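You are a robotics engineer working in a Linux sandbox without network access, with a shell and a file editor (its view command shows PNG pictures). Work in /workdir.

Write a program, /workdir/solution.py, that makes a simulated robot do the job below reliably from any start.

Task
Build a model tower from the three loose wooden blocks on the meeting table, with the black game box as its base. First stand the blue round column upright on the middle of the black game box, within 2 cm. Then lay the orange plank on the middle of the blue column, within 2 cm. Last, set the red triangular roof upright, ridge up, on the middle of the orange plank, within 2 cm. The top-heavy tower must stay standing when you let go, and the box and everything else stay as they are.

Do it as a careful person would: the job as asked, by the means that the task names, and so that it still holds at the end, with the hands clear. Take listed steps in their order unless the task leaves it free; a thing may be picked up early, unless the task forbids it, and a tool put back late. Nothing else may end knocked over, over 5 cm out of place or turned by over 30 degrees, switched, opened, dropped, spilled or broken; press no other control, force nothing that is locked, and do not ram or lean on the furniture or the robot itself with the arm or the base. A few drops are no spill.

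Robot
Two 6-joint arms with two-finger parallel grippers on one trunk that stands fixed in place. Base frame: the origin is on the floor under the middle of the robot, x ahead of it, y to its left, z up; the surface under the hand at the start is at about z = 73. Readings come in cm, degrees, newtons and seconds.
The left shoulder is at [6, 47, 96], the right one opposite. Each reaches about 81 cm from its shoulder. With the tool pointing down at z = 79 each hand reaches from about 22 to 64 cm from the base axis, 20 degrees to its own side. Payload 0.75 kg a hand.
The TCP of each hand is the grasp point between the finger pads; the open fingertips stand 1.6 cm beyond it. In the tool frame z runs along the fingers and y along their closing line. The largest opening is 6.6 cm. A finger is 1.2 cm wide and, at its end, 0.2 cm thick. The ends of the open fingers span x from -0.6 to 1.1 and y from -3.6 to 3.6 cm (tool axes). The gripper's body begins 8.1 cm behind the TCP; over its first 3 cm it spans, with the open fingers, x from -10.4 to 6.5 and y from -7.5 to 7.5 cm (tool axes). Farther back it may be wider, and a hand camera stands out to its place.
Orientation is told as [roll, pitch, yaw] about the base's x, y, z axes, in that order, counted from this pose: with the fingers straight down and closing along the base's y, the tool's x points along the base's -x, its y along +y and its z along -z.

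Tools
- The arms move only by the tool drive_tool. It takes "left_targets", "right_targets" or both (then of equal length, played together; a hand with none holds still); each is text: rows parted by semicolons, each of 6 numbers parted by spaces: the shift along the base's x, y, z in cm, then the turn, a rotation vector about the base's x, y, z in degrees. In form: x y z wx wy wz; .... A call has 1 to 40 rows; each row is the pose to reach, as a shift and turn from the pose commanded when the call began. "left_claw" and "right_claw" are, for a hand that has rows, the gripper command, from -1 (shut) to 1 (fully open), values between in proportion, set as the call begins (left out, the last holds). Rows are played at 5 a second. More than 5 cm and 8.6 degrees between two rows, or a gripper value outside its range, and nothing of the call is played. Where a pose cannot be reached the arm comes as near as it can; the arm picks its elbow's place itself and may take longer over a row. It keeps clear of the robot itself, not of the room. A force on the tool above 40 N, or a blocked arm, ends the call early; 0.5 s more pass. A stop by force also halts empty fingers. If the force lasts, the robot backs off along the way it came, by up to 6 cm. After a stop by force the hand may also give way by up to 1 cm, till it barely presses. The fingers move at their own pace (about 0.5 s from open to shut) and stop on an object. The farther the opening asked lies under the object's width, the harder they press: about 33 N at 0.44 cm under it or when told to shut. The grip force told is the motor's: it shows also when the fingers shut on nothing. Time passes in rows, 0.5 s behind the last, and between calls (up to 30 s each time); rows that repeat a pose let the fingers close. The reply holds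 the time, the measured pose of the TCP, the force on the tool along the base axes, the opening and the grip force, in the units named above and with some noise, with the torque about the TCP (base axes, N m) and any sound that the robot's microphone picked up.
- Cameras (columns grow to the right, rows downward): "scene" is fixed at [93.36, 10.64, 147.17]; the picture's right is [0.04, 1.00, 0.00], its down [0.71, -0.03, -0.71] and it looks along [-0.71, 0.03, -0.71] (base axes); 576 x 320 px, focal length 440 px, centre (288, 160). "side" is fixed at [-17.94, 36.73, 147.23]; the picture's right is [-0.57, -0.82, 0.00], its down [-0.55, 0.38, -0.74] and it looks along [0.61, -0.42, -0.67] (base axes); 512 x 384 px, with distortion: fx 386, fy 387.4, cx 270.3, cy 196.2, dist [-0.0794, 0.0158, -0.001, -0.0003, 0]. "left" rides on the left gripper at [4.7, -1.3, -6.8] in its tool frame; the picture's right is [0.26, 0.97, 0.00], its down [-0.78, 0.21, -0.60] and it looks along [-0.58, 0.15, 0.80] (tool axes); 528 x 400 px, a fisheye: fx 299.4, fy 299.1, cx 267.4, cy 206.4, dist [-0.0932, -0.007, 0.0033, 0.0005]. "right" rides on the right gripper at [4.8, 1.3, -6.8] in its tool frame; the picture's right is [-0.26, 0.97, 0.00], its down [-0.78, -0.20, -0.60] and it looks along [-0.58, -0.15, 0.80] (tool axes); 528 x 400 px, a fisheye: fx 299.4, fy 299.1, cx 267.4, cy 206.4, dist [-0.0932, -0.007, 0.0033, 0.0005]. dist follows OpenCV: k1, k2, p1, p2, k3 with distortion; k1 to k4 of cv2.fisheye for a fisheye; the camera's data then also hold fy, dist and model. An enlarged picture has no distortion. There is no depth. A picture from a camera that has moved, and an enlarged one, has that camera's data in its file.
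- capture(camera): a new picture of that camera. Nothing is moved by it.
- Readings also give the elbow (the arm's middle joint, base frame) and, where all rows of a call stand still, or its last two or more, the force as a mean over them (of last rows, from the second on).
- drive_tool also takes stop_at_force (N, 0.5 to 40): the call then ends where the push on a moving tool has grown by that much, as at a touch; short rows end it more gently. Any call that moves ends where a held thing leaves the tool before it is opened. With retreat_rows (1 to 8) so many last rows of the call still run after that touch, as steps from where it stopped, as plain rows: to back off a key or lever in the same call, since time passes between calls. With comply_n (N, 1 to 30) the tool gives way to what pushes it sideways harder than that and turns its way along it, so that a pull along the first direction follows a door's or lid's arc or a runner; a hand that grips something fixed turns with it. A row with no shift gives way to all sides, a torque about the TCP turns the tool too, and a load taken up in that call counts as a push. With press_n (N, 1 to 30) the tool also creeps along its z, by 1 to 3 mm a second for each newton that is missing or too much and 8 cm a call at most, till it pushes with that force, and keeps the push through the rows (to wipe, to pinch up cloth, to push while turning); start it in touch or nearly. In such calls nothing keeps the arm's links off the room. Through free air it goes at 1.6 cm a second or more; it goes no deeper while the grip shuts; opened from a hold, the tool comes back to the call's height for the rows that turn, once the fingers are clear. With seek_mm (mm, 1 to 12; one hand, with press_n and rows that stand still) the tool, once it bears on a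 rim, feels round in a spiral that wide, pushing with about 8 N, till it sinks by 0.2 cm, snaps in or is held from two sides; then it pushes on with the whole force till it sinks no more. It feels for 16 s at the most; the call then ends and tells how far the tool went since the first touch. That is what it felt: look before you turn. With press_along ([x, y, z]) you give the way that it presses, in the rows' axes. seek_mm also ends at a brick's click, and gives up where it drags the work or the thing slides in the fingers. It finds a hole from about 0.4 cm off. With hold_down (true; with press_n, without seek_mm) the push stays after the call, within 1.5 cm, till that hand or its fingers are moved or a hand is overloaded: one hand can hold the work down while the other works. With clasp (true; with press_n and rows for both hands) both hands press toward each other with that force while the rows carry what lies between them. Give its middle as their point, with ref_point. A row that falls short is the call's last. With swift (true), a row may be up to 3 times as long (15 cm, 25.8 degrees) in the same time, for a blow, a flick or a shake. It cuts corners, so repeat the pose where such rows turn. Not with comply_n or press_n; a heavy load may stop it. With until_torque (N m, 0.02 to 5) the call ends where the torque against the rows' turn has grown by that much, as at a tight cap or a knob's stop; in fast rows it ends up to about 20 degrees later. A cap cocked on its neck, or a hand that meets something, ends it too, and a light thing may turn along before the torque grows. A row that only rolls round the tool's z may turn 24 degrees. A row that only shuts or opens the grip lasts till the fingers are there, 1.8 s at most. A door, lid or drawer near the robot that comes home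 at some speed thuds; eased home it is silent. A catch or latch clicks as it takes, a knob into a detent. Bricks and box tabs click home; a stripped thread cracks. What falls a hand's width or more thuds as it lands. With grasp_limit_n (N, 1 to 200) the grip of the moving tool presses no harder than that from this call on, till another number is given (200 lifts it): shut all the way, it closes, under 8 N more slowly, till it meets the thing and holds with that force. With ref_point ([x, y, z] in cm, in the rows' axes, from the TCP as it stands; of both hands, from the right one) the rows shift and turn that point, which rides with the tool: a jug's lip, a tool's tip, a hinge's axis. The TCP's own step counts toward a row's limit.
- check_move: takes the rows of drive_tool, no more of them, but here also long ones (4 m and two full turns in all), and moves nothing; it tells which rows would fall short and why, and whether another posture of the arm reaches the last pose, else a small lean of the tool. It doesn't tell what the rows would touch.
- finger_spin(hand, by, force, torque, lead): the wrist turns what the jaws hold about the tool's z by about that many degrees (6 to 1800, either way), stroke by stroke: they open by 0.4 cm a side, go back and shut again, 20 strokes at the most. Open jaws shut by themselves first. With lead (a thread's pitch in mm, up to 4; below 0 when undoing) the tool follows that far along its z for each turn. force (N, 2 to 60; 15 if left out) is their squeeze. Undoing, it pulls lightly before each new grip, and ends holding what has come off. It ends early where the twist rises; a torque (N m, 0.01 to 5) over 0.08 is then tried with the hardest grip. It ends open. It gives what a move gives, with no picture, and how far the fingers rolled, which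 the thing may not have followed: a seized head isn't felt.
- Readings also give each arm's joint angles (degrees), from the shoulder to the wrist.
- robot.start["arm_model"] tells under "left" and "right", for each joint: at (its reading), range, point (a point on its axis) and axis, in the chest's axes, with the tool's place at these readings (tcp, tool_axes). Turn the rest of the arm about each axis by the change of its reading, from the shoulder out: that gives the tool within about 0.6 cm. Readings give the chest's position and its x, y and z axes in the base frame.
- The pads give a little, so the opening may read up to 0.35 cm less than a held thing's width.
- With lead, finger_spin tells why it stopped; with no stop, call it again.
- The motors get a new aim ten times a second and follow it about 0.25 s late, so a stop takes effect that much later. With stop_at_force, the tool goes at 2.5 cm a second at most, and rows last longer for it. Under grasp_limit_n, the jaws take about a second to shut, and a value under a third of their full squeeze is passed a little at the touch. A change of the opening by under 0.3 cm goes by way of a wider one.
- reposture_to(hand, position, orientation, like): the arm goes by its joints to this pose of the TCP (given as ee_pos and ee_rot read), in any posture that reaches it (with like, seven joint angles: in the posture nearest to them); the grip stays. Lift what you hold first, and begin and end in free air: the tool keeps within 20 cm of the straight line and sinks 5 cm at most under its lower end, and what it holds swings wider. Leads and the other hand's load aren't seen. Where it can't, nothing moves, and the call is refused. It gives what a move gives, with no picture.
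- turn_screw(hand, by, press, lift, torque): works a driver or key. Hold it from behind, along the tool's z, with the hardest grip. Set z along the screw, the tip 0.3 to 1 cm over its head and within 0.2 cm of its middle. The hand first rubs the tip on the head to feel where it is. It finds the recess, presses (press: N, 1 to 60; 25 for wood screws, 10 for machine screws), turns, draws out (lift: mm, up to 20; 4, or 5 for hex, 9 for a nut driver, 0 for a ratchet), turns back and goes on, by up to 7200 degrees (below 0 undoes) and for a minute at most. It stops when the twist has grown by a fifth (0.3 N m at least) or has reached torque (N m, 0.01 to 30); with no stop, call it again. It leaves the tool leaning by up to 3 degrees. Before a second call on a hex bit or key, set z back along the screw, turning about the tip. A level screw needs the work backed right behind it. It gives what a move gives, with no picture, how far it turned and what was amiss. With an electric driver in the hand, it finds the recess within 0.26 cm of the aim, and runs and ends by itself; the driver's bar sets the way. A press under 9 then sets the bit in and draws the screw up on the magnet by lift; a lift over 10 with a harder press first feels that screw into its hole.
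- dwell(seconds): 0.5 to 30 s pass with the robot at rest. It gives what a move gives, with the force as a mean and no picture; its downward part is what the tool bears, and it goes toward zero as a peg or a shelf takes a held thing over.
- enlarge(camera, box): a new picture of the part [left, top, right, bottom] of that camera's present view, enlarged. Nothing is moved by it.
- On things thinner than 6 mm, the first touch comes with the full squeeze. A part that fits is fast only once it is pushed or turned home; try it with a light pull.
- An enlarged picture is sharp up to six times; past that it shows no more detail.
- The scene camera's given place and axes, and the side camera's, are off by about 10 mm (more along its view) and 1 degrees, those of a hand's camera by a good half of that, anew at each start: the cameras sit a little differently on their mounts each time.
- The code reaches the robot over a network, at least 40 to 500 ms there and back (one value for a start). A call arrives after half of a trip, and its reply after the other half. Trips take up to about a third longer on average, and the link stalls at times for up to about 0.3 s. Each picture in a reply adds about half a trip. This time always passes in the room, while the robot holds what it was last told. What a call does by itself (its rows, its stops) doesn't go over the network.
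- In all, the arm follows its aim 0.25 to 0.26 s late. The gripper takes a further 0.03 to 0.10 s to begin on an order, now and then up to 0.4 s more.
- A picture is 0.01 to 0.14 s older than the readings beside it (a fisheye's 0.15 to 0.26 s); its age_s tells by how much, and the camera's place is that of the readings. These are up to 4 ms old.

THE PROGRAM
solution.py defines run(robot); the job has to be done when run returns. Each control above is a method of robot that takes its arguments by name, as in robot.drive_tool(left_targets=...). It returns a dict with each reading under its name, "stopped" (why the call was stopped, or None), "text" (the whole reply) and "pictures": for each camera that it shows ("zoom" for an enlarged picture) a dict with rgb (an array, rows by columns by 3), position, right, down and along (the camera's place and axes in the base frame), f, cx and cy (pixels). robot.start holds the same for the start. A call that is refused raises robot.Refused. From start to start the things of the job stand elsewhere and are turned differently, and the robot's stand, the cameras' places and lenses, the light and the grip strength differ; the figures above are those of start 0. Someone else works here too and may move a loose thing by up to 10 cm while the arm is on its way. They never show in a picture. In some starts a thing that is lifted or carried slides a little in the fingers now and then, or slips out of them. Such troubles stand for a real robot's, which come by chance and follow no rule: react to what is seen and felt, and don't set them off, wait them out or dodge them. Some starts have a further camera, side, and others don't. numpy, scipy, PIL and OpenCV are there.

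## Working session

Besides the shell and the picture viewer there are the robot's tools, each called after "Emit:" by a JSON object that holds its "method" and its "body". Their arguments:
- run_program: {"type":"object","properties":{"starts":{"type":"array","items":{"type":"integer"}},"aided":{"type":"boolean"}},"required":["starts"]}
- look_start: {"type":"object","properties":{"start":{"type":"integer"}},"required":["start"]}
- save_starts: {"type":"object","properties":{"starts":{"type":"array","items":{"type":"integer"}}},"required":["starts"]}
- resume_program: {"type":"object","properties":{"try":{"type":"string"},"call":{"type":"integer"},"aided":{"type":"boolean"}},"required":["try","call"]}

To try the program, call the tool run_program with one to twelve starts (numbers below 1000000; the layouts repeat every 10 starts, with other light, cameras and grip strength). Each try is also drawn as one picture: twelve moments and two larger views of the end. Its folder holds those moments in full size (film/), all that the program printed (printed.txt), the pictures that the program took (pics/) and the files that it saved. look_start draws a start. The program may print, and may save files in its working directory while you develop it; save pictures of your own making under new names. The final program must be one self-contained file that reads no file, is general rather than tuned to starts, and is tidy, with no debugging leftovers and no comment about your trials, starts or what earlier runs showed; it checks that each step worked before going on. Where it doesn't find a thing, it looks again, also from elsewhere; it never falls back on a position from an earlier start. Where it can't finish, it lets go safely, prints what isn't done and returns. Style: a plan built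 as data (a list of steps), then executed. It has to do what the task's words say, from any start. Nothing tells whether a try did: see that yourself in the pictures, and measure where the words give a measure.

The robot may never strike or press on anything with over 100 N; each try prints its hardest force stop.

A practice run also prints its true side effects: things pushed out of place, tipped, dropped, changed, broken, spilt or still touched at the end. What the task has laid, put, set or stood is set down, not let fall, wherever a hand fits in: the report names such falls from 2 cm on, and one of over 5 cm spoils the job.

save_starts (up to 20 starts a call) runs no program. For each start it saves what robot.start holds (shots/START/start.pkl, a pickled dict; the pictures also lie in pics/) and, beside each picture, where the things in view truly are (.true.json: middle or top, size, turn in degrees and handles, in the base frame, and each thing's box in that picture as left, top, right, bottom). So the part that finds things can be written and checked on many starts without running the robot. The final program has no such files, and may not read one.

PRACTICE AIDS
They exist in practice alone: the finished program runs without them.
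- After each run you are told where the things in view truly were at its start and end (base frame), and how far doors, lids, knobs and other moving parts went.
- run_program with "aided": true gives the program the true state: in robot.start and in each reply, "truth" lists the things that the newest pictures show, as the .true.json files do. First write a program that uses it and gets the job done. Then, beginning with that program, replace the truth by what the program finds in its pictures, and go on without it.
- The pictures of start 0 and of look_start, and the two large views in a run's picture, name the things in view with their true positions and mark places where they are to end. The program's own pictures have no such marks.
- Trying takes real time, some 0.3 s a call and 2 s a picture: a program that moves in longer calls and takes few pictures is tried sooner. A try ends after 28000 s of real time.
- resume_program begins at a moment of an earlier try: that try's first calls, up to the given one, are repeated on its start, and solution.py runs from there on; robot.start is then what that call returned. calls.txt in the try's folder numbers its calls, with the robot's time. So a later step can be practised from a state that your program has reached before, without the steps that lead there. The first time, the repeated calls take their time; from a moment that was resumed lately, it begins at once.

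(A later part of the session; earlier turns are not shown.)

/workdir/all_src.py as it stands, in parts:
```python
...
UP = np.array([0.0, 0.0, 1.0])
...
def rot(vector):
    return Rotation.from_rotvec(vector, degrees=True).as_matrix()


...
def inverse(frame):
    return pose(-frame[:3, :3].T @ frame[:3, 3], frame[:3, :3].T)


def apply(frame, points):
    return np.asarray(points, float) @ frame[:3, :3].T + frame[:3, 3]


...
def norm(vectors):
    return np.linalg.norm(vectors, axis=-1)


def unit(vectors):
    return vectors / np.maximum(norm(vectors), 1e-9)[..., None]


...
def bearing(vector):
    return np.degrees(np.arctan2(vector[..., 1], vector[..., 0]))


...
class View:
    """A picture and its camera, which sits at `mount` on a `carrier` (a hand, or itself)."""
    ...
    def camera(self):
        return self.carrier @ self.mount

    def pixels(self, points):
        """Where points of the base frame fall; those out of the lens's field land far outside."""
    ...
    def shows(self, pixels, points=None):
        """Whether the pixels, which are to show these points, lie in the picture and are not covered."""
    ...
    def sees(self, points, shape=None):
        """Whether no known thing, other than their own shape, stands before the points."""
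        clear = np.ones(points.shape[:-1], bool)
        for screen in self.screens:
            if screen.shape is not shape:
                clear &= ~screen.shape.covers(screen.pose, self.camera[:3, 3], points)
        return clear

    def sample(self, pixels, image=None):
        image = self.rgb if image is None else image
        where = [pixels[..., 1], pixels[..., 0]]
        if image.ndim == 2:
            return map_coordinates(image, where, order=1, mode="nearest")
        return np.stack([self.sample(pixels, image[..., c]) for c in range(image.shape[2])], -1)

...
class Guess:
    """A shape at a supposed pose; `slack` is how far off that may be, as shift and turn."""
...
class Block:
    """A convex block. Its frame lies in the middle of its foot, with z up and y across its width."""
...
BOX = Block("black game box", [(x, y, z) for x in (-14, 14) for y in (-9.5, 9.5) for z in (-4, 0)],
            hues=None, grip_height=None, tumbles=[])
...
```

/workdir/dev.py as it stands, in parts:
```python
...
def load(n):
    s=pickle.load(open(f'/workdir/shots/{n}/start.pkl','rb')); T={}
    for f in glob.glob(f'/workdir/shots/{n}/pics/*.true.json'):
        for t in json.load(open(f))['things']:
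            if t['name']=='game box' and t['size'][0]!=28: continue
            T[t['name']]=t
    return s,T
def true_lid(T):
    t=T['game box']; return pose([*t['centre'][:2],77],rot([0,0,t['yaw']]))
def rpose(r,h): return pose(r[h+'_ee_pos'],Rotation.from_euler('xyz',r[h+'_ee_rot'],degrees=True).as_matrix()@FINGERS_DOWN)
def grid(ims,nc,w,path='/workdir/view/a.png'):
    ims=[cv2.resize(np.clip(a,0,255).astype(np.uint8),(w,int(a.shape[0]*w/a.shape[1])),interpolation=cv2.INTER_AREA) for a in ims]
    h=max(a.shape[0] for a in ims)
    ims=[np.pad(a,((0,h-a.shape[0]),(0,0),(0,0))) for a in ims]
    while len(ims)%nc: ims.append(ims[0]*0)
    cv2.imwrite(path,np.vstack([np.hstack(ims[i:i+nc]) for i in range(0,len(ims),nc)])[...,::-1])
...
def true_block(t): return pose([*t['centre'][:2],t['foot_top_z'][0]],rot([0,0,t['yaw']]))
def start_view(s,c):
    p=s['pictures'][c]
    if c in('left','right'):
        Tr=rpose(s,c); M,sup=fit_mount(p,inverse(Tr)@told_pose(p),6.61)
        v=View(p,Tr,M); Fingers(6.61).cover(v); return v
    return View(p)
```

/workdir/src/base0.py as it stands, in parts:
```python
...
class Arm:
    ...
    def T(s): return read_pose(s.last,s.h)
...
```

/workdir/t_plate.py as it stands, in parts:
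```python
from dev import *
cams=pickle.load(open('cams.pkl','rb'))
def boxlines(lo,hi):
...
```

View /workdir/view/b.png

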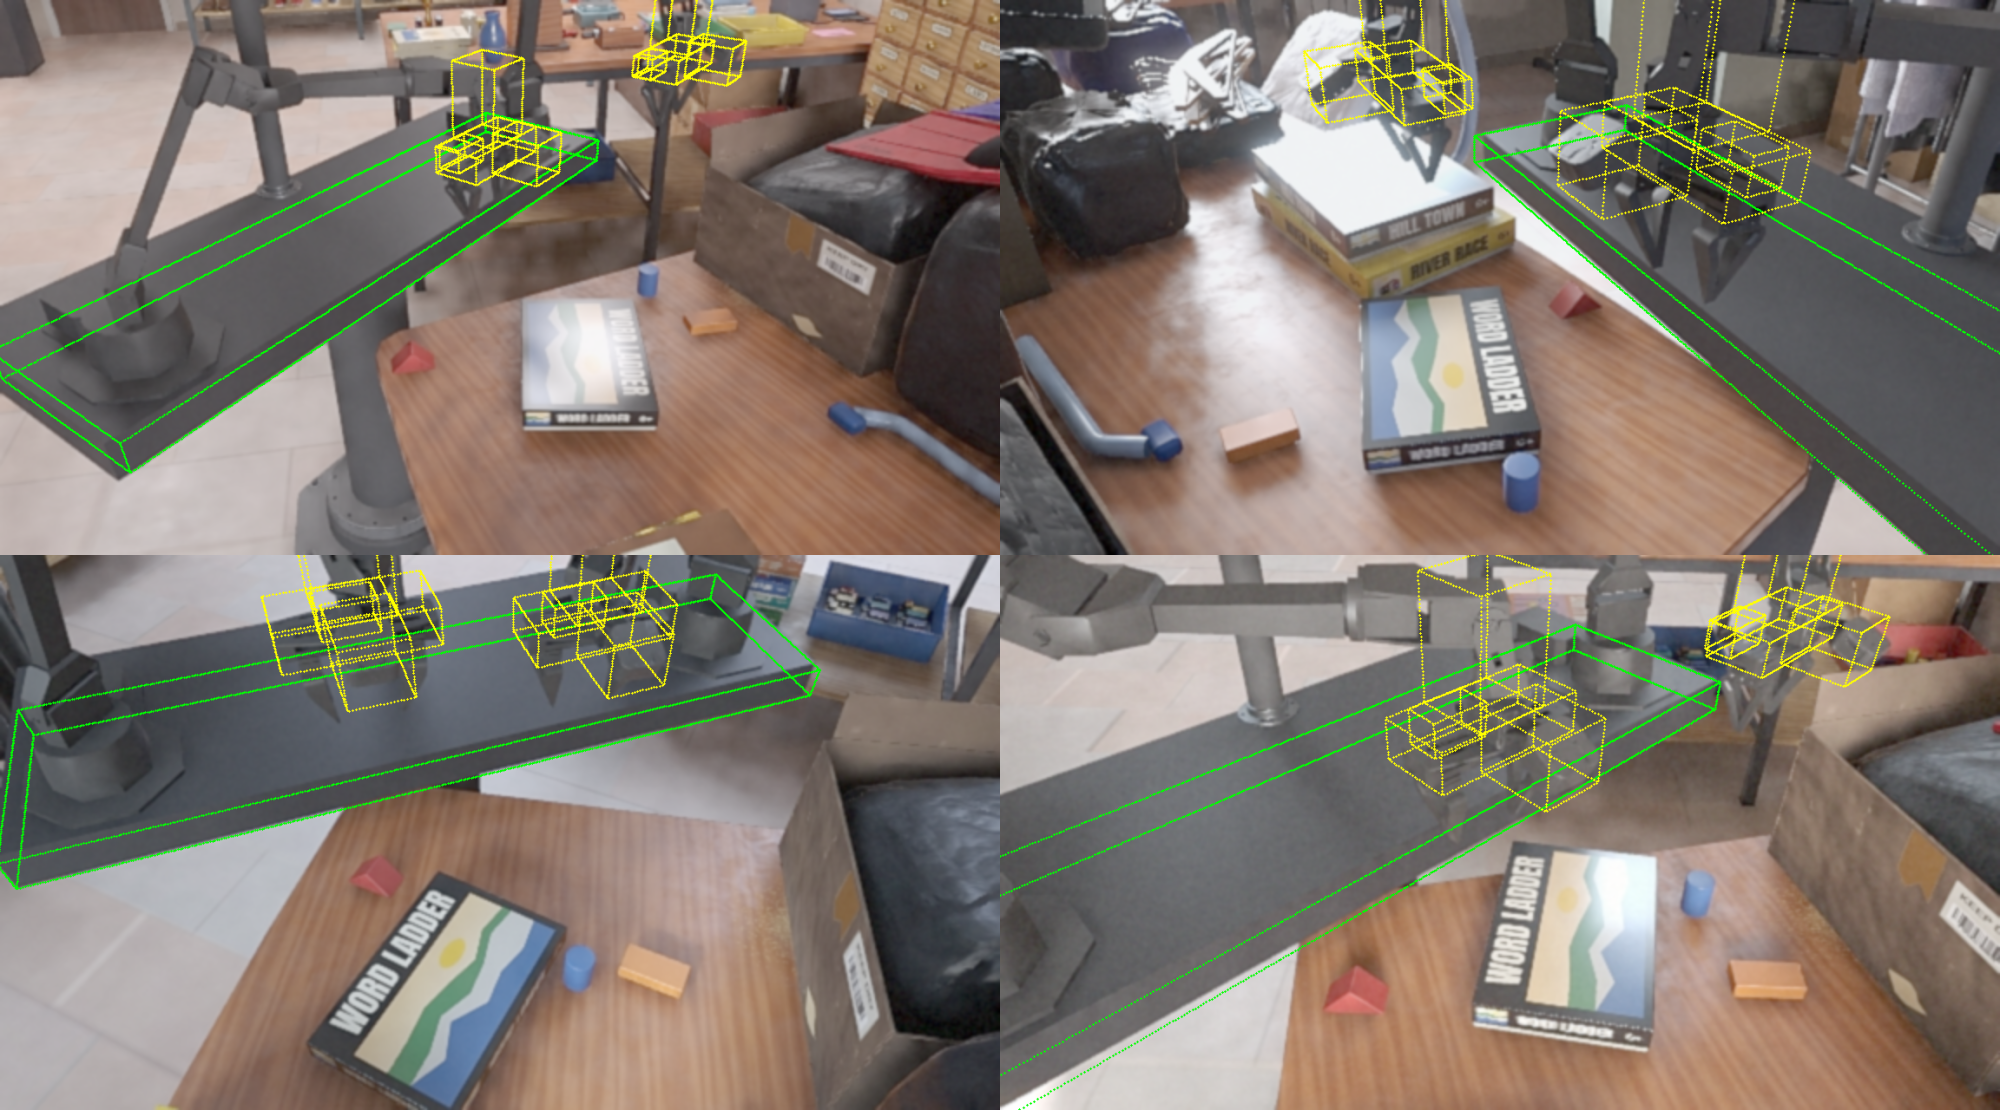

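View /workdir/view/a.png

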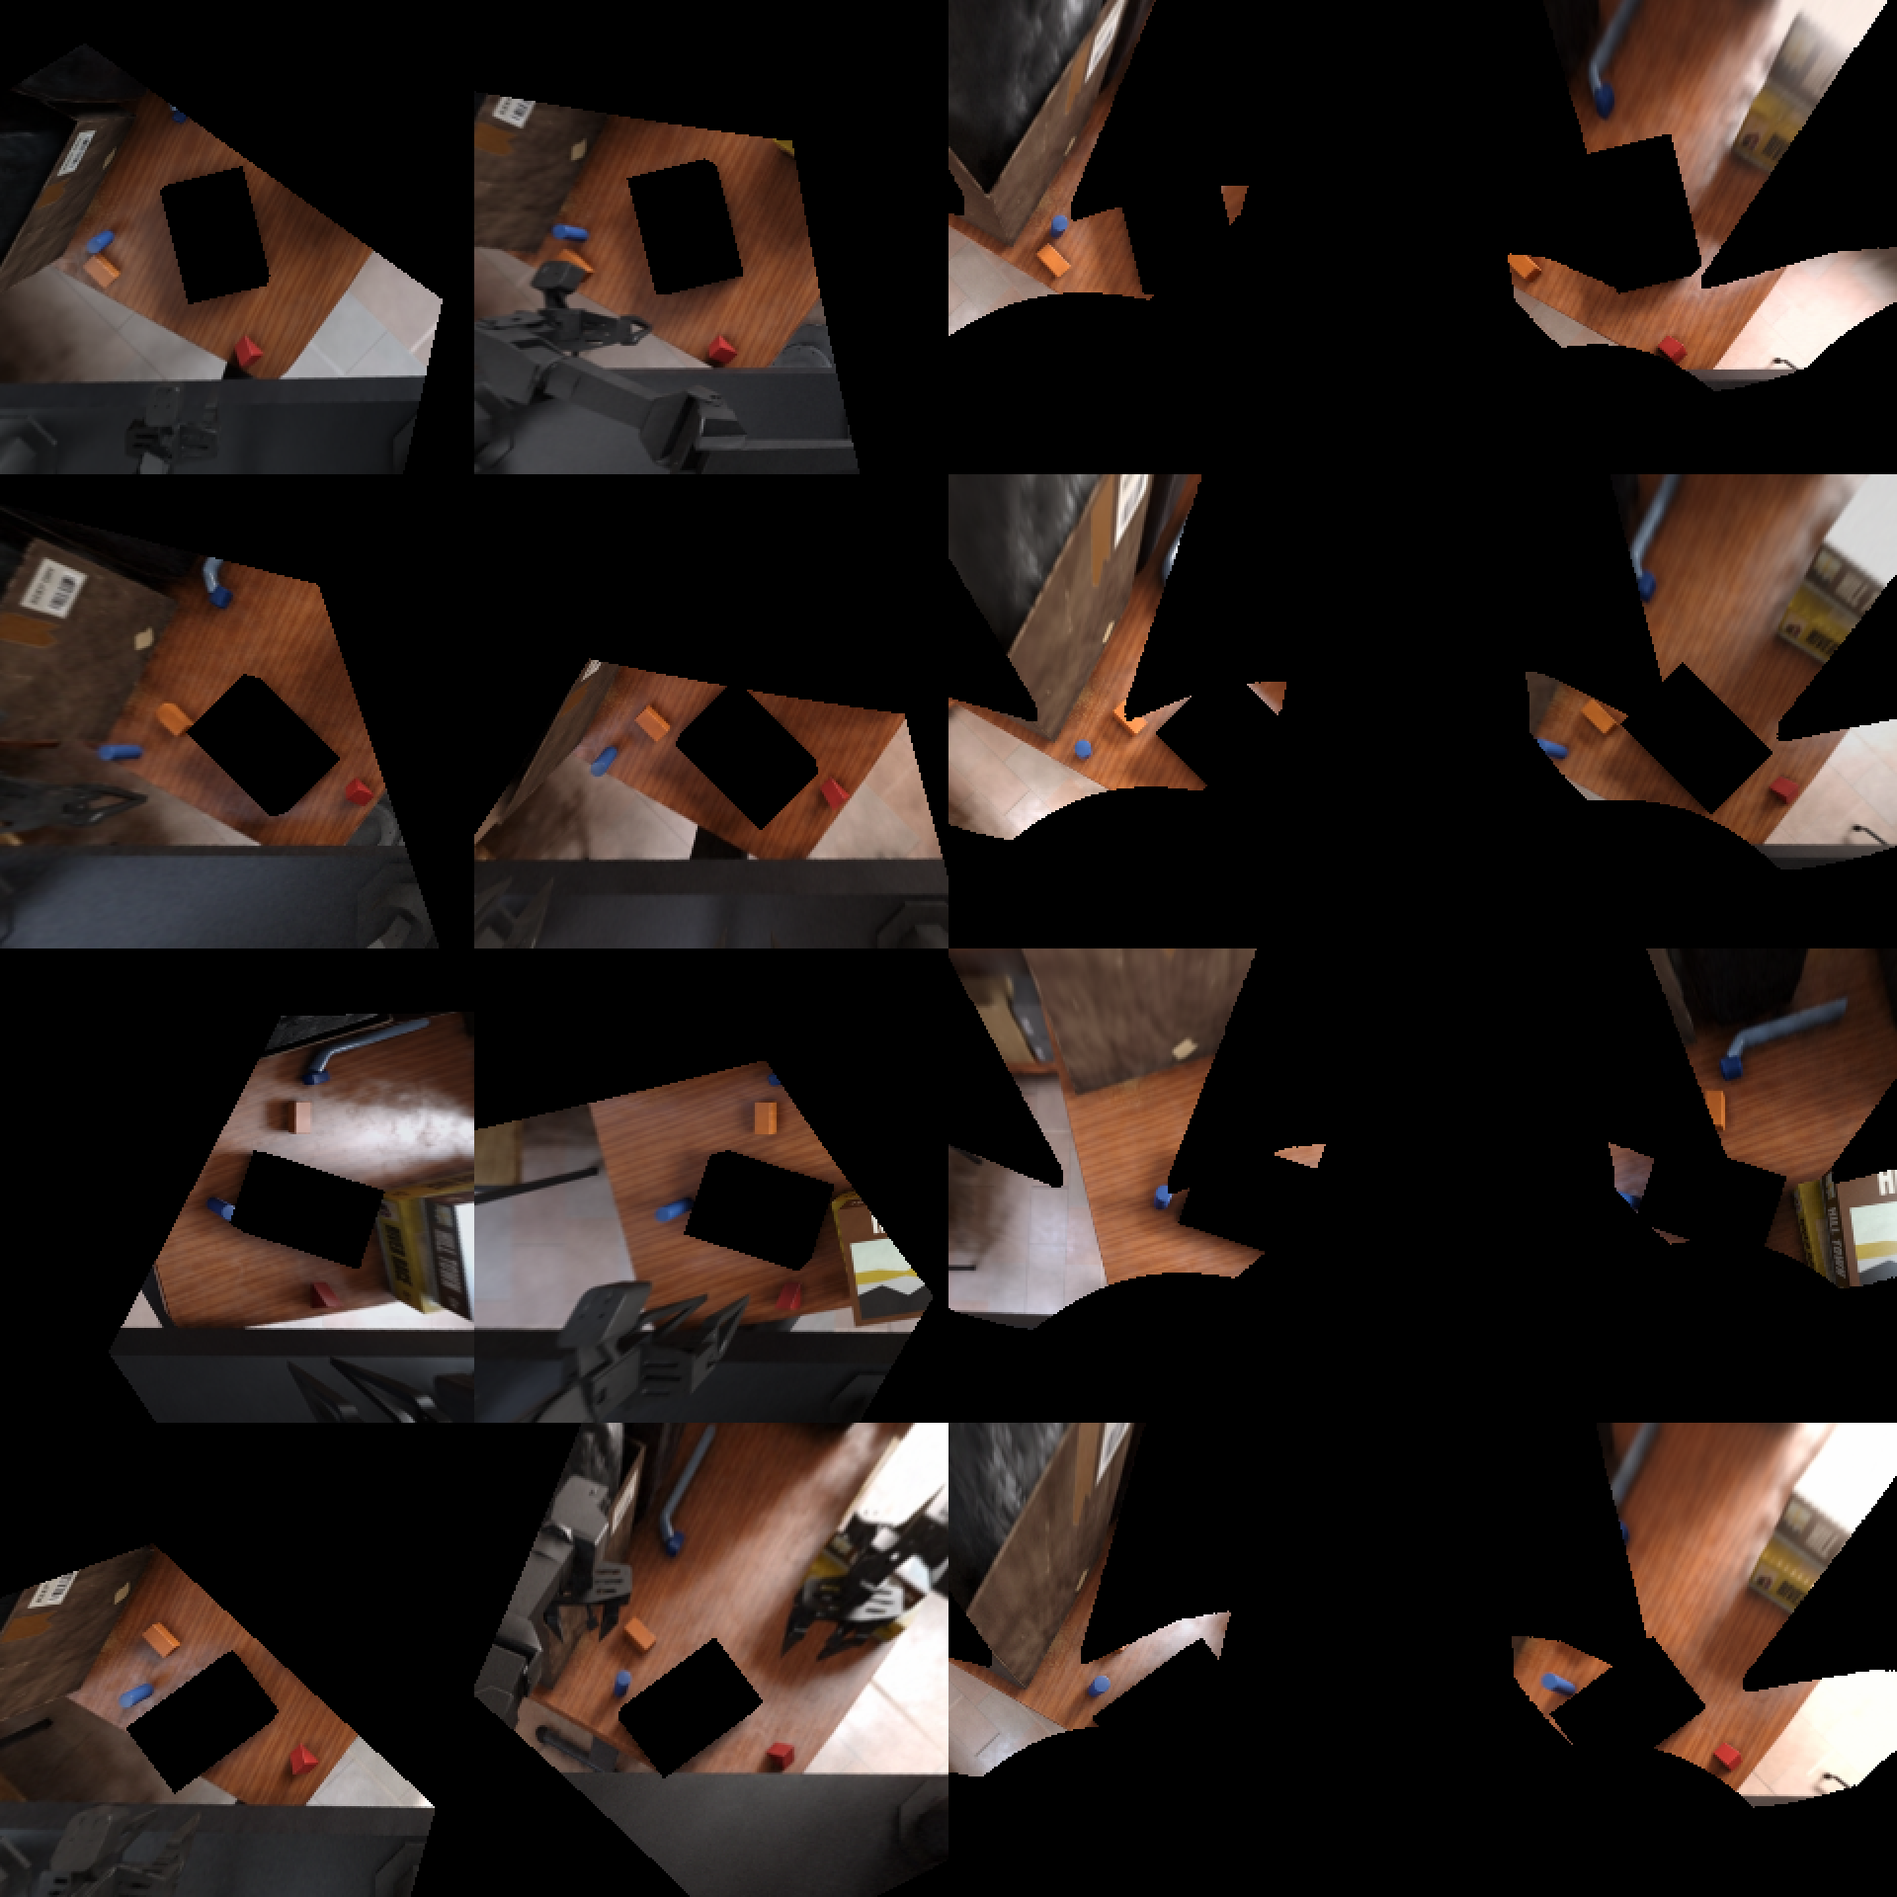

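```bash
cd /workdir && cat > t_joint.py <<'E'
from dev import *
def ik(T,h):
    S=np.array([6,47 if h=='left' else -47,96.]); z=T[:3,2]; W=T[:3,3]-20*z-S; d=norm(W); az=bearing(W)
    el=np.degrees(np.arcsin(W[2]/d)); a=np.degrees(np.arccos((30.6**2+d*d-900)/(2*30.6*d))); b=np.degrees(np.arccos((900+d*d-30.6**2)/(60*d)))
    up=90-el-a; fo=90-el+b
    f=rot([0,0,az])@rot([0,fo,0])@UP; y=rot([0,0,az])@[0,1,0]; ax=unit(np.cross(f,z))
    q5=np.degrees(np.arctan2(np.cross(y,ax)@f,y@ax)); q6=np.degrees(np.arccos(f@z)); q7=np.degrees(np.arctan2(np.cross(ax,T[:3,1])@z,ax@T[:3,1]))
    return np.array([az,up-11.31,fo-up+11.31,q5,q6,q7])
if __name__=='__main__':
  for r in('003_start5',):
    log=pickle.load(open(f'runs/{r}/log.pkl','rb')); prev={}
    for e in log:
        if e[0]!='move': continue
        _,h,cmd,rep,_=e
        qc=ik(cmd,h); qr=ik(rpose(rep,h),h)
        if h in prev: print(h[0],'dcmd',(qc-prev[h][0]).round(1),'dread',(qr-prev[h][1]).round(1),'cmd-read',(qc-qr).round(1), (cmd[:3,3]-rpose(rep,h)[:3,3]).round(1))
        else: print(qr,rep[h+'_joint angles'])
        prev[h]=qc,qr
E
python t_joint.py | head -70
```

```text
[-20.79 -17.58 115.86   0.05  82.17 -20.69] [20.8, -17.5, 0.0, 115.7, -0.1, 82.2, 20.7]
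[ 26.56 -15.47 113.04   0.13  82.93  26.34] [26.5, -15.4, 0.0, 113.0, 0.2, 82.9, 26.3]
r dcmd [ 41.7  67.1 -58.1 -20.6 -43.4   6.4] dread [ 41.4  65.2 -55.2 -19.2 -43.7   5.1] cmd-read [ 0.3  0.8 -0.7 -1.5 -1.1  1.5] [ 0.   0.6 -0.2]
r dcmd [ 0.3  0.6 -0.2 -1.5 -1.2  1.6] dread [ 0.3  0.7 -0.5 -1.6 -1.1  1.6] cmd-read [ 0.4  0.7 -0.4 -1.5 -1.2  1.5] [-0.1  0.5 -0.2]
r dcmd [ 0.   0.1 -0.2  0.1 -0.  -0.1] dread [ 0.   0.3 -0.4  0.1  0.  -0.1] cmd-read [ 0.4  0.5 -0.3 -1.5 -1.3  1.5] [-0.1  0.5 -0.1]
r dcmd [ 0.  -0.2  0.2 -0.  -0.1 -0. ] dread [ 0.  -0.   0.1 -0.1 -0.1  0.1] cmd-read [ 0.4  0.3 -0.1 -1.4 -1.2  1.4] [-0.1  0.5  0. ]
r dcmd [-0.  -0.2  0.1  0.1  0.1 -0.2] dread [ 0.   0.  -0.   0.1 -0.  -0.1] cmd-read [ 0.3  0.1  0.  -1.3 -1.1  1.3] [-0.1  0.4  0.1]
r dcmd [-5.8 -8.8  9.6  5.8  5.9 -4.1] dread [-5.4 -6.6  9.1  5.1  5.  -3.5] cmd-read [-0.1 -2.   0.5 -0.7 -0.2  0.8] [0.3 0.1 1.9]
r dcmd [-0.1 -1.9  0.2 -0.6 -0.1  0.7] dread [-0.1 -1.9  0.4 -0.2  0.3  0.3] cmd-read [-0.  -2.   0.4 -1.2 -0.7  1.1] [0.4 0.2 2.1]
r dcmd [ 0.1 -0.1  0.1 -0.5 -0.5  0.5] dread [-0.  -0.1  0.2 -0.8 -0.2  0.4] cmd-read [ 0.  -2.   0.3 -0.9 -0.9  1.2] [0.3 0.4 2.2]
r dcmd [ 0.1 -0.  -0.1  0.3 -0.3  0. ] dread [ 0.  -0.1  0.   0.3 -0.4  0. ] cmd-read [ 0.1 -1.9  0.2 -0.9 -0.8  1.2] [0.2 0.4 2.1]
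r dcmd [ 0.1  0.1 -0.   0.   0.1 -0. ] dread [ 0. -0.  0. -0.  0.  0.] cmd-read [ 0.2 -1.8  0.2 -0.9 -0.6  1.1] [0.1 0.4 2. ]
r dcmd [-2.4 -1.1 -1.8 13.7 26.5 -7.9] dread [-1.9 -1.7 -1.2 12.8 26.4 -6.5] cmd-read [-0.3 -1.2 -0.5  0.1 -0.6 -0.2] [0.5 0.4 1.4]
r dcmd [-0.3 -1.1 -0.7  0.1 -0.5 -0.3] dread [-0.4 -0.1 -1.1  0.6  0.2 -0.7] cmd-read [-0.2 -2.2 -0.1 -0.4 -1.3  0.2] [0.6 0.5 2.2]
r dcmd [ 0.1 -1.   0.5 -0.5 -0.7  0.5] dread [-0.  -1.3 -0.  -0.2 -0.9  0.2] cmd-read [-0.  -1.9  0.4 -0.7 -1.1  0.5] [0.4 0.2 1.7]
r dcmd [ 0.1  0.1  0.6 -0.3  0.2  0.3] dread [-0.   0.  -0.1 -0.5  0.4  0.4] cmd-read [ 0.1 -1.7  1.1 -0.6 -1.3  0.4] [0.1 0.1 1.1]
r dcmd [ 0.2  0.2  0.7  0.2 -0.2 -0.1] dread [ 0.  -0.1  1.1  0.  -0.4 -0. ] cmd-read [ 0.3 -1.5  0.7 -0.4 -1.   0.3] [-0.1  0.3  1.1]
r dcmd [-12.9  -0.3   9.4  45.1 -18.8 -97.9] dread [-12.5  -2.2  10.5  44.2 -18.7 -96.8] cmd-read [-0.1  0.4 -0.3  0.5 -1.2 -0.8] [ 0.5  0.3 -0.1]
r dcmd [ 0.   0.3 -0.1  0.4 -1.5 -0.7] dread [-0.1  0.6 -0.5  0.5 -0.7 -0.8] cmd-read [ 0.   0.1  0.1  0.4 -2.  -0.7] [ 0.5  0.3 -0. ]
r dcmd [ 0.  -0.2  0.2  0.  -0.5  0. ] dread [-0.   0.  -0.3 -0.2 -0.1  0.1] cmd-read [ 0.1 -0.1  0.7  0.6 -2.3 -0.8] [ 0.4  0.2 -0.1]
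r dcmd [ 0.  -0.2  0.5  0.2 -0.3 -0.1] dread [-0.  -0.  -0.  -0.1 -0.1  0.1] cmd-read [ 0.1 -0.3  1.2  0.9 -2.4 -0.9] [ 0.2  0.1 -0.2]
r dcmd [ 0.  -0.2  0.5  0.3 -0.2 -0.2] dread [ 0.   0.   0.3  0.4 -0.2 -0.1] cmd-read [ 0.1 -0.5  1.4  0.8 -2.4 -1. ] [ 0.1  0.  -0.2]
r dcmd [  8.3 -11.7  13.1 -30.9 -10.8  55. ] dread [  8.  -10.4  13.7 -28.9 -11.5  52.8] cmd-read [ 0.5 -1.7  0.9 -1.2 -1.7  1.3] [-0.   0.2  1.3]
r dcmd [ 0.5 -1.6  0.7 -1.4 -1.6  1.4] dread [ 0.7 -1.7  0.7 -2.  -1.5  2. ] cmd-read [ 0.4 -1.7  0.8 -0.6 -1.8  0.7] [0.  0.3 1.4]
r dcmd [-0.2 -0.1  0.1  0.8 -0.2 -0.8] dread [ 0.  -0.1  0.1  0.6 -0.4 -0.3] cmd-read [ 0.2 -1.6  0.8 -0.4 -1.7  0.2] [0.1 0.2 1.3]
r dcmd [-0.2  0.  -0.   0.2  0.2 -0.5] dread [ 0.  -0.   0.1  0.6 -0.  -1. ] cmd-read [ 0.  -1.6  0.8 -0.7 -1.5  0.7] [0.3 0.  1.3]
r dcmd [-0.2  0.1 -0.1 -0.4  0.2  0.5] dread [-0.2 -0.  -0.   0.   0.  -0.1] cmd-read [ 0.1 -1.5  0.7 -1.1 -1.3  1.3] [ 0.2 -0.   1.2]
r dcmd [  1.5  15.2 -26.1 -24.5  30.3  67.7] dread [  1.6  13.  -24.5 -25.3  29.   68.3] cmd-read [ 0.   0.8 -1.  -0.3  0.   0.7] [ 0.3  0.3 -0.2]
r dcmd [ 0.   0.8 -1.  -0.3  0.   0.7] dread [ 0.   0.9 -1.2 -0.3  0.4  0.6] cmd-read [ 0.   0.7 -0.8 -0.4 -0.4  0.7] [ 0.3  0.3 -0.2]
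r dcmd [ 0.  -0.1  0.2 -0.  -0.4  0. ] dread [ 0.   0.  -0.1 -0.1 -0.   0.2] cmd-read [-0.   0.5 -0.5 -0.3 -0.8  0.5] [ 0.3  0.3 -0.2]
r dcmd [-0.  -0.1  0.3  0.1 -0.4 -0.1] dread [-0.   0.1 -0.1  0.3 -0.2 -0.1] cmd-read [ 0.   0.4 -0.  -0.4 -0.9  0.5] [ 0.2  0.2 -0.2]
r dcmd [ 0.  -0.2  0.4 -0.2 -0.2 -0. ] dread [-0.   0.  -0.  -0.  -0.1  0. ] cmd-read [ 0.   0.1  0.4 -0.6 -1.   0.4] [ 0.2  0.1 -0.3]
r dcmd [ 11.2  -2.1   1.2  11.9 -20.6 -44.5] dread [ 10.8  -1.2   2.2  11.7 -20.6 -44.5] cmd-read [ 0.4 -0.8 -0.6 -0.5 -1.   0.4] [-0.1  0.7  1.5]
r dcmd [ 0.5 -0.7 -0.5 -1.  -0.9  1.1] dread [ 0.4 -0.  -0.7 -0.1 -0.6  0.1] cmd-read [ 0.5 -1.4 -0.3 -1.4 -1.3  1.4] [-0.   0.6  2.1]
r dcmd [ 0.  -0.7  0.  -0.4 -0.4  0.3] dread [ 0.2 -0.1 -0.4 -0.8 -0.1  0.5] cmd-read [ 0.4 -2.1  0.1 -1.  -1.5  1.2] [0.  0.5 2.6]
r dcmd [-0.1 -0.7  0.4  0.4 -0.3 -0.2] dread [ 0.  -0.3 -0.1  0.5 -0.2 -0. ] cmd-read [ 0.2 -2.5  0.6 -1.1 -1.6  1. ] [0.1 0.3 2.7]
r dcmd [-0.2 -0.4  0.6 -0.  -0.1 -0.2] dread [-0.  -0.5  0.2 -0.2 -0.2 -0.1] cmd-read [ 0.  -2.4  1.  -1.  -1.5  0.9] [ 0.2 -0.   2.2]
r dcmd [-15.  -11.7  26.1  28.2   2.9 -56.6] dread [-15.  -12.3  25.9  26.9   2.9 -55.1] cmd-read [-0.  -1.8  1.3  0.3 -1.5 -0.6] [ 0.1 -0.1  1.1]
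r dcmd [-0.  -1.8  1.2  0.3 -1.5 -0.6] dread [-0.1 -1.8  1.   0.2 -0.7 -0.7] cmd-read [ 0.1 -1.9  1.5  0.4 -2.4 -0.5] [0.1 0.  1.1]
r dcmd [ 0.1 -0.1  0.3  0.1 -0.9  0.1] dread [-0.  -0.1  0.4  0.1 -1.  -0.1] cmd-read [ 0.2 -1.9  1.4  0.4 -2.3 -0.3] [0.1 0.1 1.1]
r dcmd [ 0.1  0.  -0.1 -0.   0.1  0.2] dread [ 0.  -0.   0.  -0.  -0.   0.1] cmd-read [ 0.3 -1.8  1.3  0.4 -2.1 -0.2] [-0.   0.2  1.1]
r dcmd [ 0.1  0.  -0.1  0.   0.1  0.1] dread [ 0.1 -0.1  0.1 -0.1 -0.   0.2] cmd-read [ 0.2 -1.7  1.1  0.5 -1.9 -0.3] [0.  0.2 1.2]
r dcmd [ -0.9   8.7 -11.5   7.    9.3 -15.5] dread [ -0.8   6.5 -10.1   7.5   8.7 -15.5] cmd-read [ 0.1  0.5 -0.3  0.  -1.3 -0.3] [ 0.3  0.4 -0.2]
r dcmd [ 0.1  0.6 -0.3  0.  -1.3 -0.4] dread [-0.   0.8 -0.9 -0.  -0.6 -0.1] cmd-read [ 0.3  0.2  0.3  0.1 -2.1 -0.6] [ 0.3  0.4 -0.2]
r dcmd [ 0.1 -0.3  0.6  0.1 -0.8 -0.3] dread [-0.   0.   0.  -0.  -0.8 -0.4] cmd-read [ 0.4 -0.1  0.8  0.2 -2.1 -0.5] [-0.   0.3 -0.2]
r dcmd [ 0.1 -0.3  0.6  0.1  0.   0.2] dread [ 0.1  0.   0.2  0.1 -0.   0.1] cmd-read [ 0.5 -0.4  1.1  0.3 -2.1 -0.4] [-0.2  0.2 -0.1]
r dcmd [ 0.1 -0.3  0.3  0.   0.1  0.1] dread [ 0.  -0.   0.5  0.1 -0.1 -0.2] cmd-read [ 0.5 -0.7  0.9  0.1 -1.9 -0.2] [-0.1  0.3  0.3]
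r dcmd [-27.5 -45.9  31.9 -32.1  32.6  93.9] dread [-26.4 -45.7  31.4 -31.4  32.2  93.7] cmd-read [-0.7 -0.9  1.4 -0.6 -1.6  0. ] [ 0.1 -0.5 -0.3]
l dcmd [-39.9  33.9 -21.7   3.3 -28.8   9.8] dread [-39.1  31.9 -19.8   3.  -28.5  10.4] cmd-read [-0.6  0.6 -0.5  0.3 -0.8 -0.5] [-0.1 -0.6 -0.1]
l dcmd [-0.5  0.4 -0.   0.2 -0.8 -0.4] dread [-0.5  0.6 -0.5  0.1 -0.8 -0.2] cmd-read [-0.5  0.4 -0.1  0.4 -0.8 -0.8] [-0.1 -0.4 -0.2]
l dcmd [-0.   0.  -0.   0.2  0.  -0.3] dread [-0.1  0.2 -0.1  0.4  0.  -0.3] cmd-read [-0.4  0.2 -0.   0.3 -0.8 -0.8] [-0.1 -0.4 -0.1]
l dcmd [ 0.1 -0.2  0.1 -0.2 -0.   0. ] dread [-0.  -0.1 -0.  -0.1 -0.1  0. ] cmd-read [-0.3  0.   0.1  0.2 -0.7 -0.8] [-0.1 -0.3  0. ]
l dcmd [ 0.1 -0.1  0.1 -0.1  0.1 -0. ] dread [-0.   0.  -0.   0.   0.  -0.4] cmd-read [-0.2 -0.1  0.1  0.  -0.7 -0.4] [-0.1 -0.2  0.1]
l dcmd [ -8.4  -8.9  16.9  31.4 -10.  -55.5] dread [ -8.1  -7.5  16.4  30.4 -10.2 -54.4] cmd-read [-0.5 -1.5  0.6  1.  -0.5 -1.4] [-0.2 -0.1  0.9]
l dcmd [-0.5 -1.5  0.6  1.1 -0.5 -1.5] dread [-0.7 -1.2  0.4  1.5 -0.2 -2. ] cmd-read [-0.3 -1.8  0.8  0.6 -0.8 -0.9] [-0.3 -0.   1. ]
l dcmd [ 0.2 -0.3  0.2 -0.5 -0.3  0.5] dread [-0.1 -0.5  0.4  0.3 -0.2 -0.2] cmd-read [-0.  -1.6  0.7 -0.2 -0.9 -0.2] [-0.2 -0.   0.8]
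l dcmd [ 0.3  0.2 -0.2 -0.8 -0.1  0.7] dread [ 0.4 -0.1  0.1 -1.2 -0.7  1.4] cmd-read [-0.1 -1.3  0.4  0.3 -0.4 -0.9] [-0.1 -0.   0.8]
l dcmd [-0.1  0.3 -0.3  0.5  0.6 -0.7] dread [-0.   0.  -0.   0.7  0.1 -1.1] cmd-read [-0.1 -1.   0.1  0.   0.1 -0.5] [-0.1 -0.   0.7]
l dcmd [ 12.4  30.  -48.  -30.6  31.4  35.5] dread [ 12.4  29.2 -48.  -30.4  31.4  35.3] cmd-read [-0.2 -0.3  0.  -0.2  0.1 -0.4] [-0.2 -0.1  0.3]
l dcmd [-0.2 -0.3  0.  -0.2  0.1 -0.4] dread [ 0.   0.3 -0.7 -0.2  0.6 -0. ] cmd-read [-0.4 -0.9  0.7 -0.2 -0.4 -0.8] [-0.5 -0.2  0.5]
l dcmd [-0.2 -0.6  0.7 -0.  -0.5 -0.4] dread [-0.3  0.  -0.   0.   0.  -0.9] cmd-read [-0.4 -1.6  1.5 -0.2 -1.  -0.2] [-0.4 -0.1  0.7]
l dcmd [ 0.1 -0.7  0.7 -0.  -0.5  0.5] dread [-0.  -0.1  1.2  0.  -0.8  0.1] cmd-read [-0.2 -2.2  1.  -0.3 -0.7  0.2] [-0.3 -0.1  1.5]
l dcmd [ 0.1 -0.6 -0.5 -0.1  0.2  0.5] dread [-0.  -0.1 -0.1 -0.3  0.1  1.1] cmd-read [-0.1 -2.7  0.6 -0.1 -0.6 -0.4] [-0.1 -0.1  2.2]
l dcmd [  2.6 -17.9  47.2 -12.  -34.2  56.5] dread [  2.5 -18.7  47.1 -11.8 -33.9  55.7] cmd-read [ 0.  -1.9  0.8 -0.3 -1.   0.3] [ 0.1 -0.2  1.1]
l dcmd [-0.  -1.7  0.5 -0.1 -0.9  0.2] dread [ 0.1 -1.9  0.9 -0.6 -1.1  0.8] cmd-read [-0.2 -1.7  0.4  0.2 -0.8 -0.3] [ 0.1 -0.3  1.1]
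l dcmd [-0.1  0.  -0.1  0.3  0.1 -0.5] dread [ 0.  -0.3 -0.   0.2  0.  -0. ] cmd-read [-0.3 -1.4  0.3  0.3 -0.7 -0.8] [ 0.1 -0.3  1. ]
l dcmd [-0.1  0.3 -0.1  0.2  0.1 -0.5] dread [-0.  -0.   0.   0.  -0.1 -0.6] cmd-read [-0.4 -1.1  0.2  0.5 -0.5 -0.6] [-0.  -0.3  0.8]
l dcmd [-0.1  0.3 -0.1  0.1  0.2  0.2] dread [-0.1 -0.  -0.   0.3  0.2  0. ] cmd-read [-0.4 -0.8  0.1  0.3 -0.4 -0.5] [-0.1 -0.3  0.6]
l dcmd [ -0.6  31.6 -59.8   7.2  43.4  -2.2] dread [ -0.7  29.7 -57.3   7.1  41.9  -2.3] cmd-read [-0.3  1.1 -2.4  0.3  1.  -0.4] [ 0.1 -0.6  0.2]
l dcmd [-0.3  1.2 -2.5  0.3  1.1 -0.3] dread [-0.3  1.6 -3.2  0.2  1.9 -0.4] cmd-read [-0.4  0.7 -1.7  0.5  0.2 -0.3] [ 0.2 -0.6  0.2]
```

```bash
cd /workdir && cat > t_tab2.py <<'E'
from dev import *
cams=pickle.load(open('cams.pkl','rb'))
CART=Block('c',[(x,y,z) for x in(-20,20) for y in(-20,20) for z in(0,20)],None,None,[])
F={'wood':[], 'cart':[], 'floor':[]}
rng=np.random.default_rng(0)
for (n,c),C in cams.items():
    s,T=load(n); 
    v=View(s['pictures'][c]); 
    if c in('left','right'): v=start_view(s,c)
    v.carrier=C@inverse(v.mount); L=true_lid(T); v.screens=[Guess(BOX,L)]
    img=cv2.GaussianBlur(v.rgb,(0,0),1.5)
    P=np.c_[L[:2,3]+rng.uniform(-24,24,(1500,2)),np.full(1500,73.)]
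    px=v.pixels(P); ok=v.shows(px,P)&v.sees(P); col=v.sample(px,img)[ok]
    red=(col[:,0]-col[:,1])/(col[:,0]+20)
    hue=np.degrees(np.arctan2(3**.5*(col[:,1]-col[:,2]),2*col[:,0]-col[:,1]-col[:,2]))
    w=(red>.2)&(hue>5)&(hue<35)
    if w.sum()<30: print('few',n,c); continue
    rr=np.percentile(red[w],75); rb=np.percentile(col[w,0],60)
    def feat(col): return np.c_[(col[:,0]-col[:,1])/(col[:,0]+20)/rr, col[:,2]/rb, np.full(len(col),rr),np.full(len(col),rb)]
    F['wood'].append(feat(col)[:150])
    if 'torn carton' in T:
        t=T['torn carton']; fr=true_block(t)
        P=apply(fr,np.c_[np.full(150,20.),rng.uniform(-18,18,150),rng.uniform(1,18,150)])
        if (v.camera[:3,3]-P[0])@fr[:3,0]>5:
            px=v.pixels(P); ok=v.shows(px,P); F['cart'].append(feat(v.sample(px,img)[ok]))
im=np.full((800,1200,3),255,np.uint8)
for k,cl in(('wood',(255,120,0)),('cart',(0,0,255))):
    A=np.vstack(F[k]); print(k,len(A),np.percentile(A,[5,25,50,75,95],axis=0))
    for a in A: cv2.circle(im,(int(200+a[0]*700),int(780-a[1]*400)),1,cl,-1)
for x in np.arange(0,1.3,.2): cv2.line(im,(int(200+x*700),0),(int(200+x*700),800),(0,0,0)); cv2.putText(im,'%.1f'%x,(int(200+x*700),20),0,.6,(0,0,0))
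for y in np.arange(0,2,.2): cv2.line(im,(0,int(780-y*400)),(1200,int(780-y*400)),(0,0,0)); cv2.putText(im,'%.1f'%y,(0,int(780-y*400)),0,.6,(0,0,0))
grid([im],1,1200)
E
time python t_tab2.py
```

```text
wood 22491 [[  0.27   0.18   0.33  94.65]
 [  0.79   0.29   0.35 107.04]
 [  0.93   0.38   0.37 124.09]
 [  1.     0.5    0.39 142.1 ]
 [  1.07   0.95   0.41 169.42]]
cart 6712 [[  0.12   0.19   0.33  92.18]
 [  0.44   0.25   0.35 105.46]
 [  0.52   0.3    0.37 116.96]
 [  0.57   0.37   0.39 135.97]
 [  0.66   0.84   0.41 164.7 ]]
real	0m14.082s
user	0m13.012s
sys	0m0.448s
```

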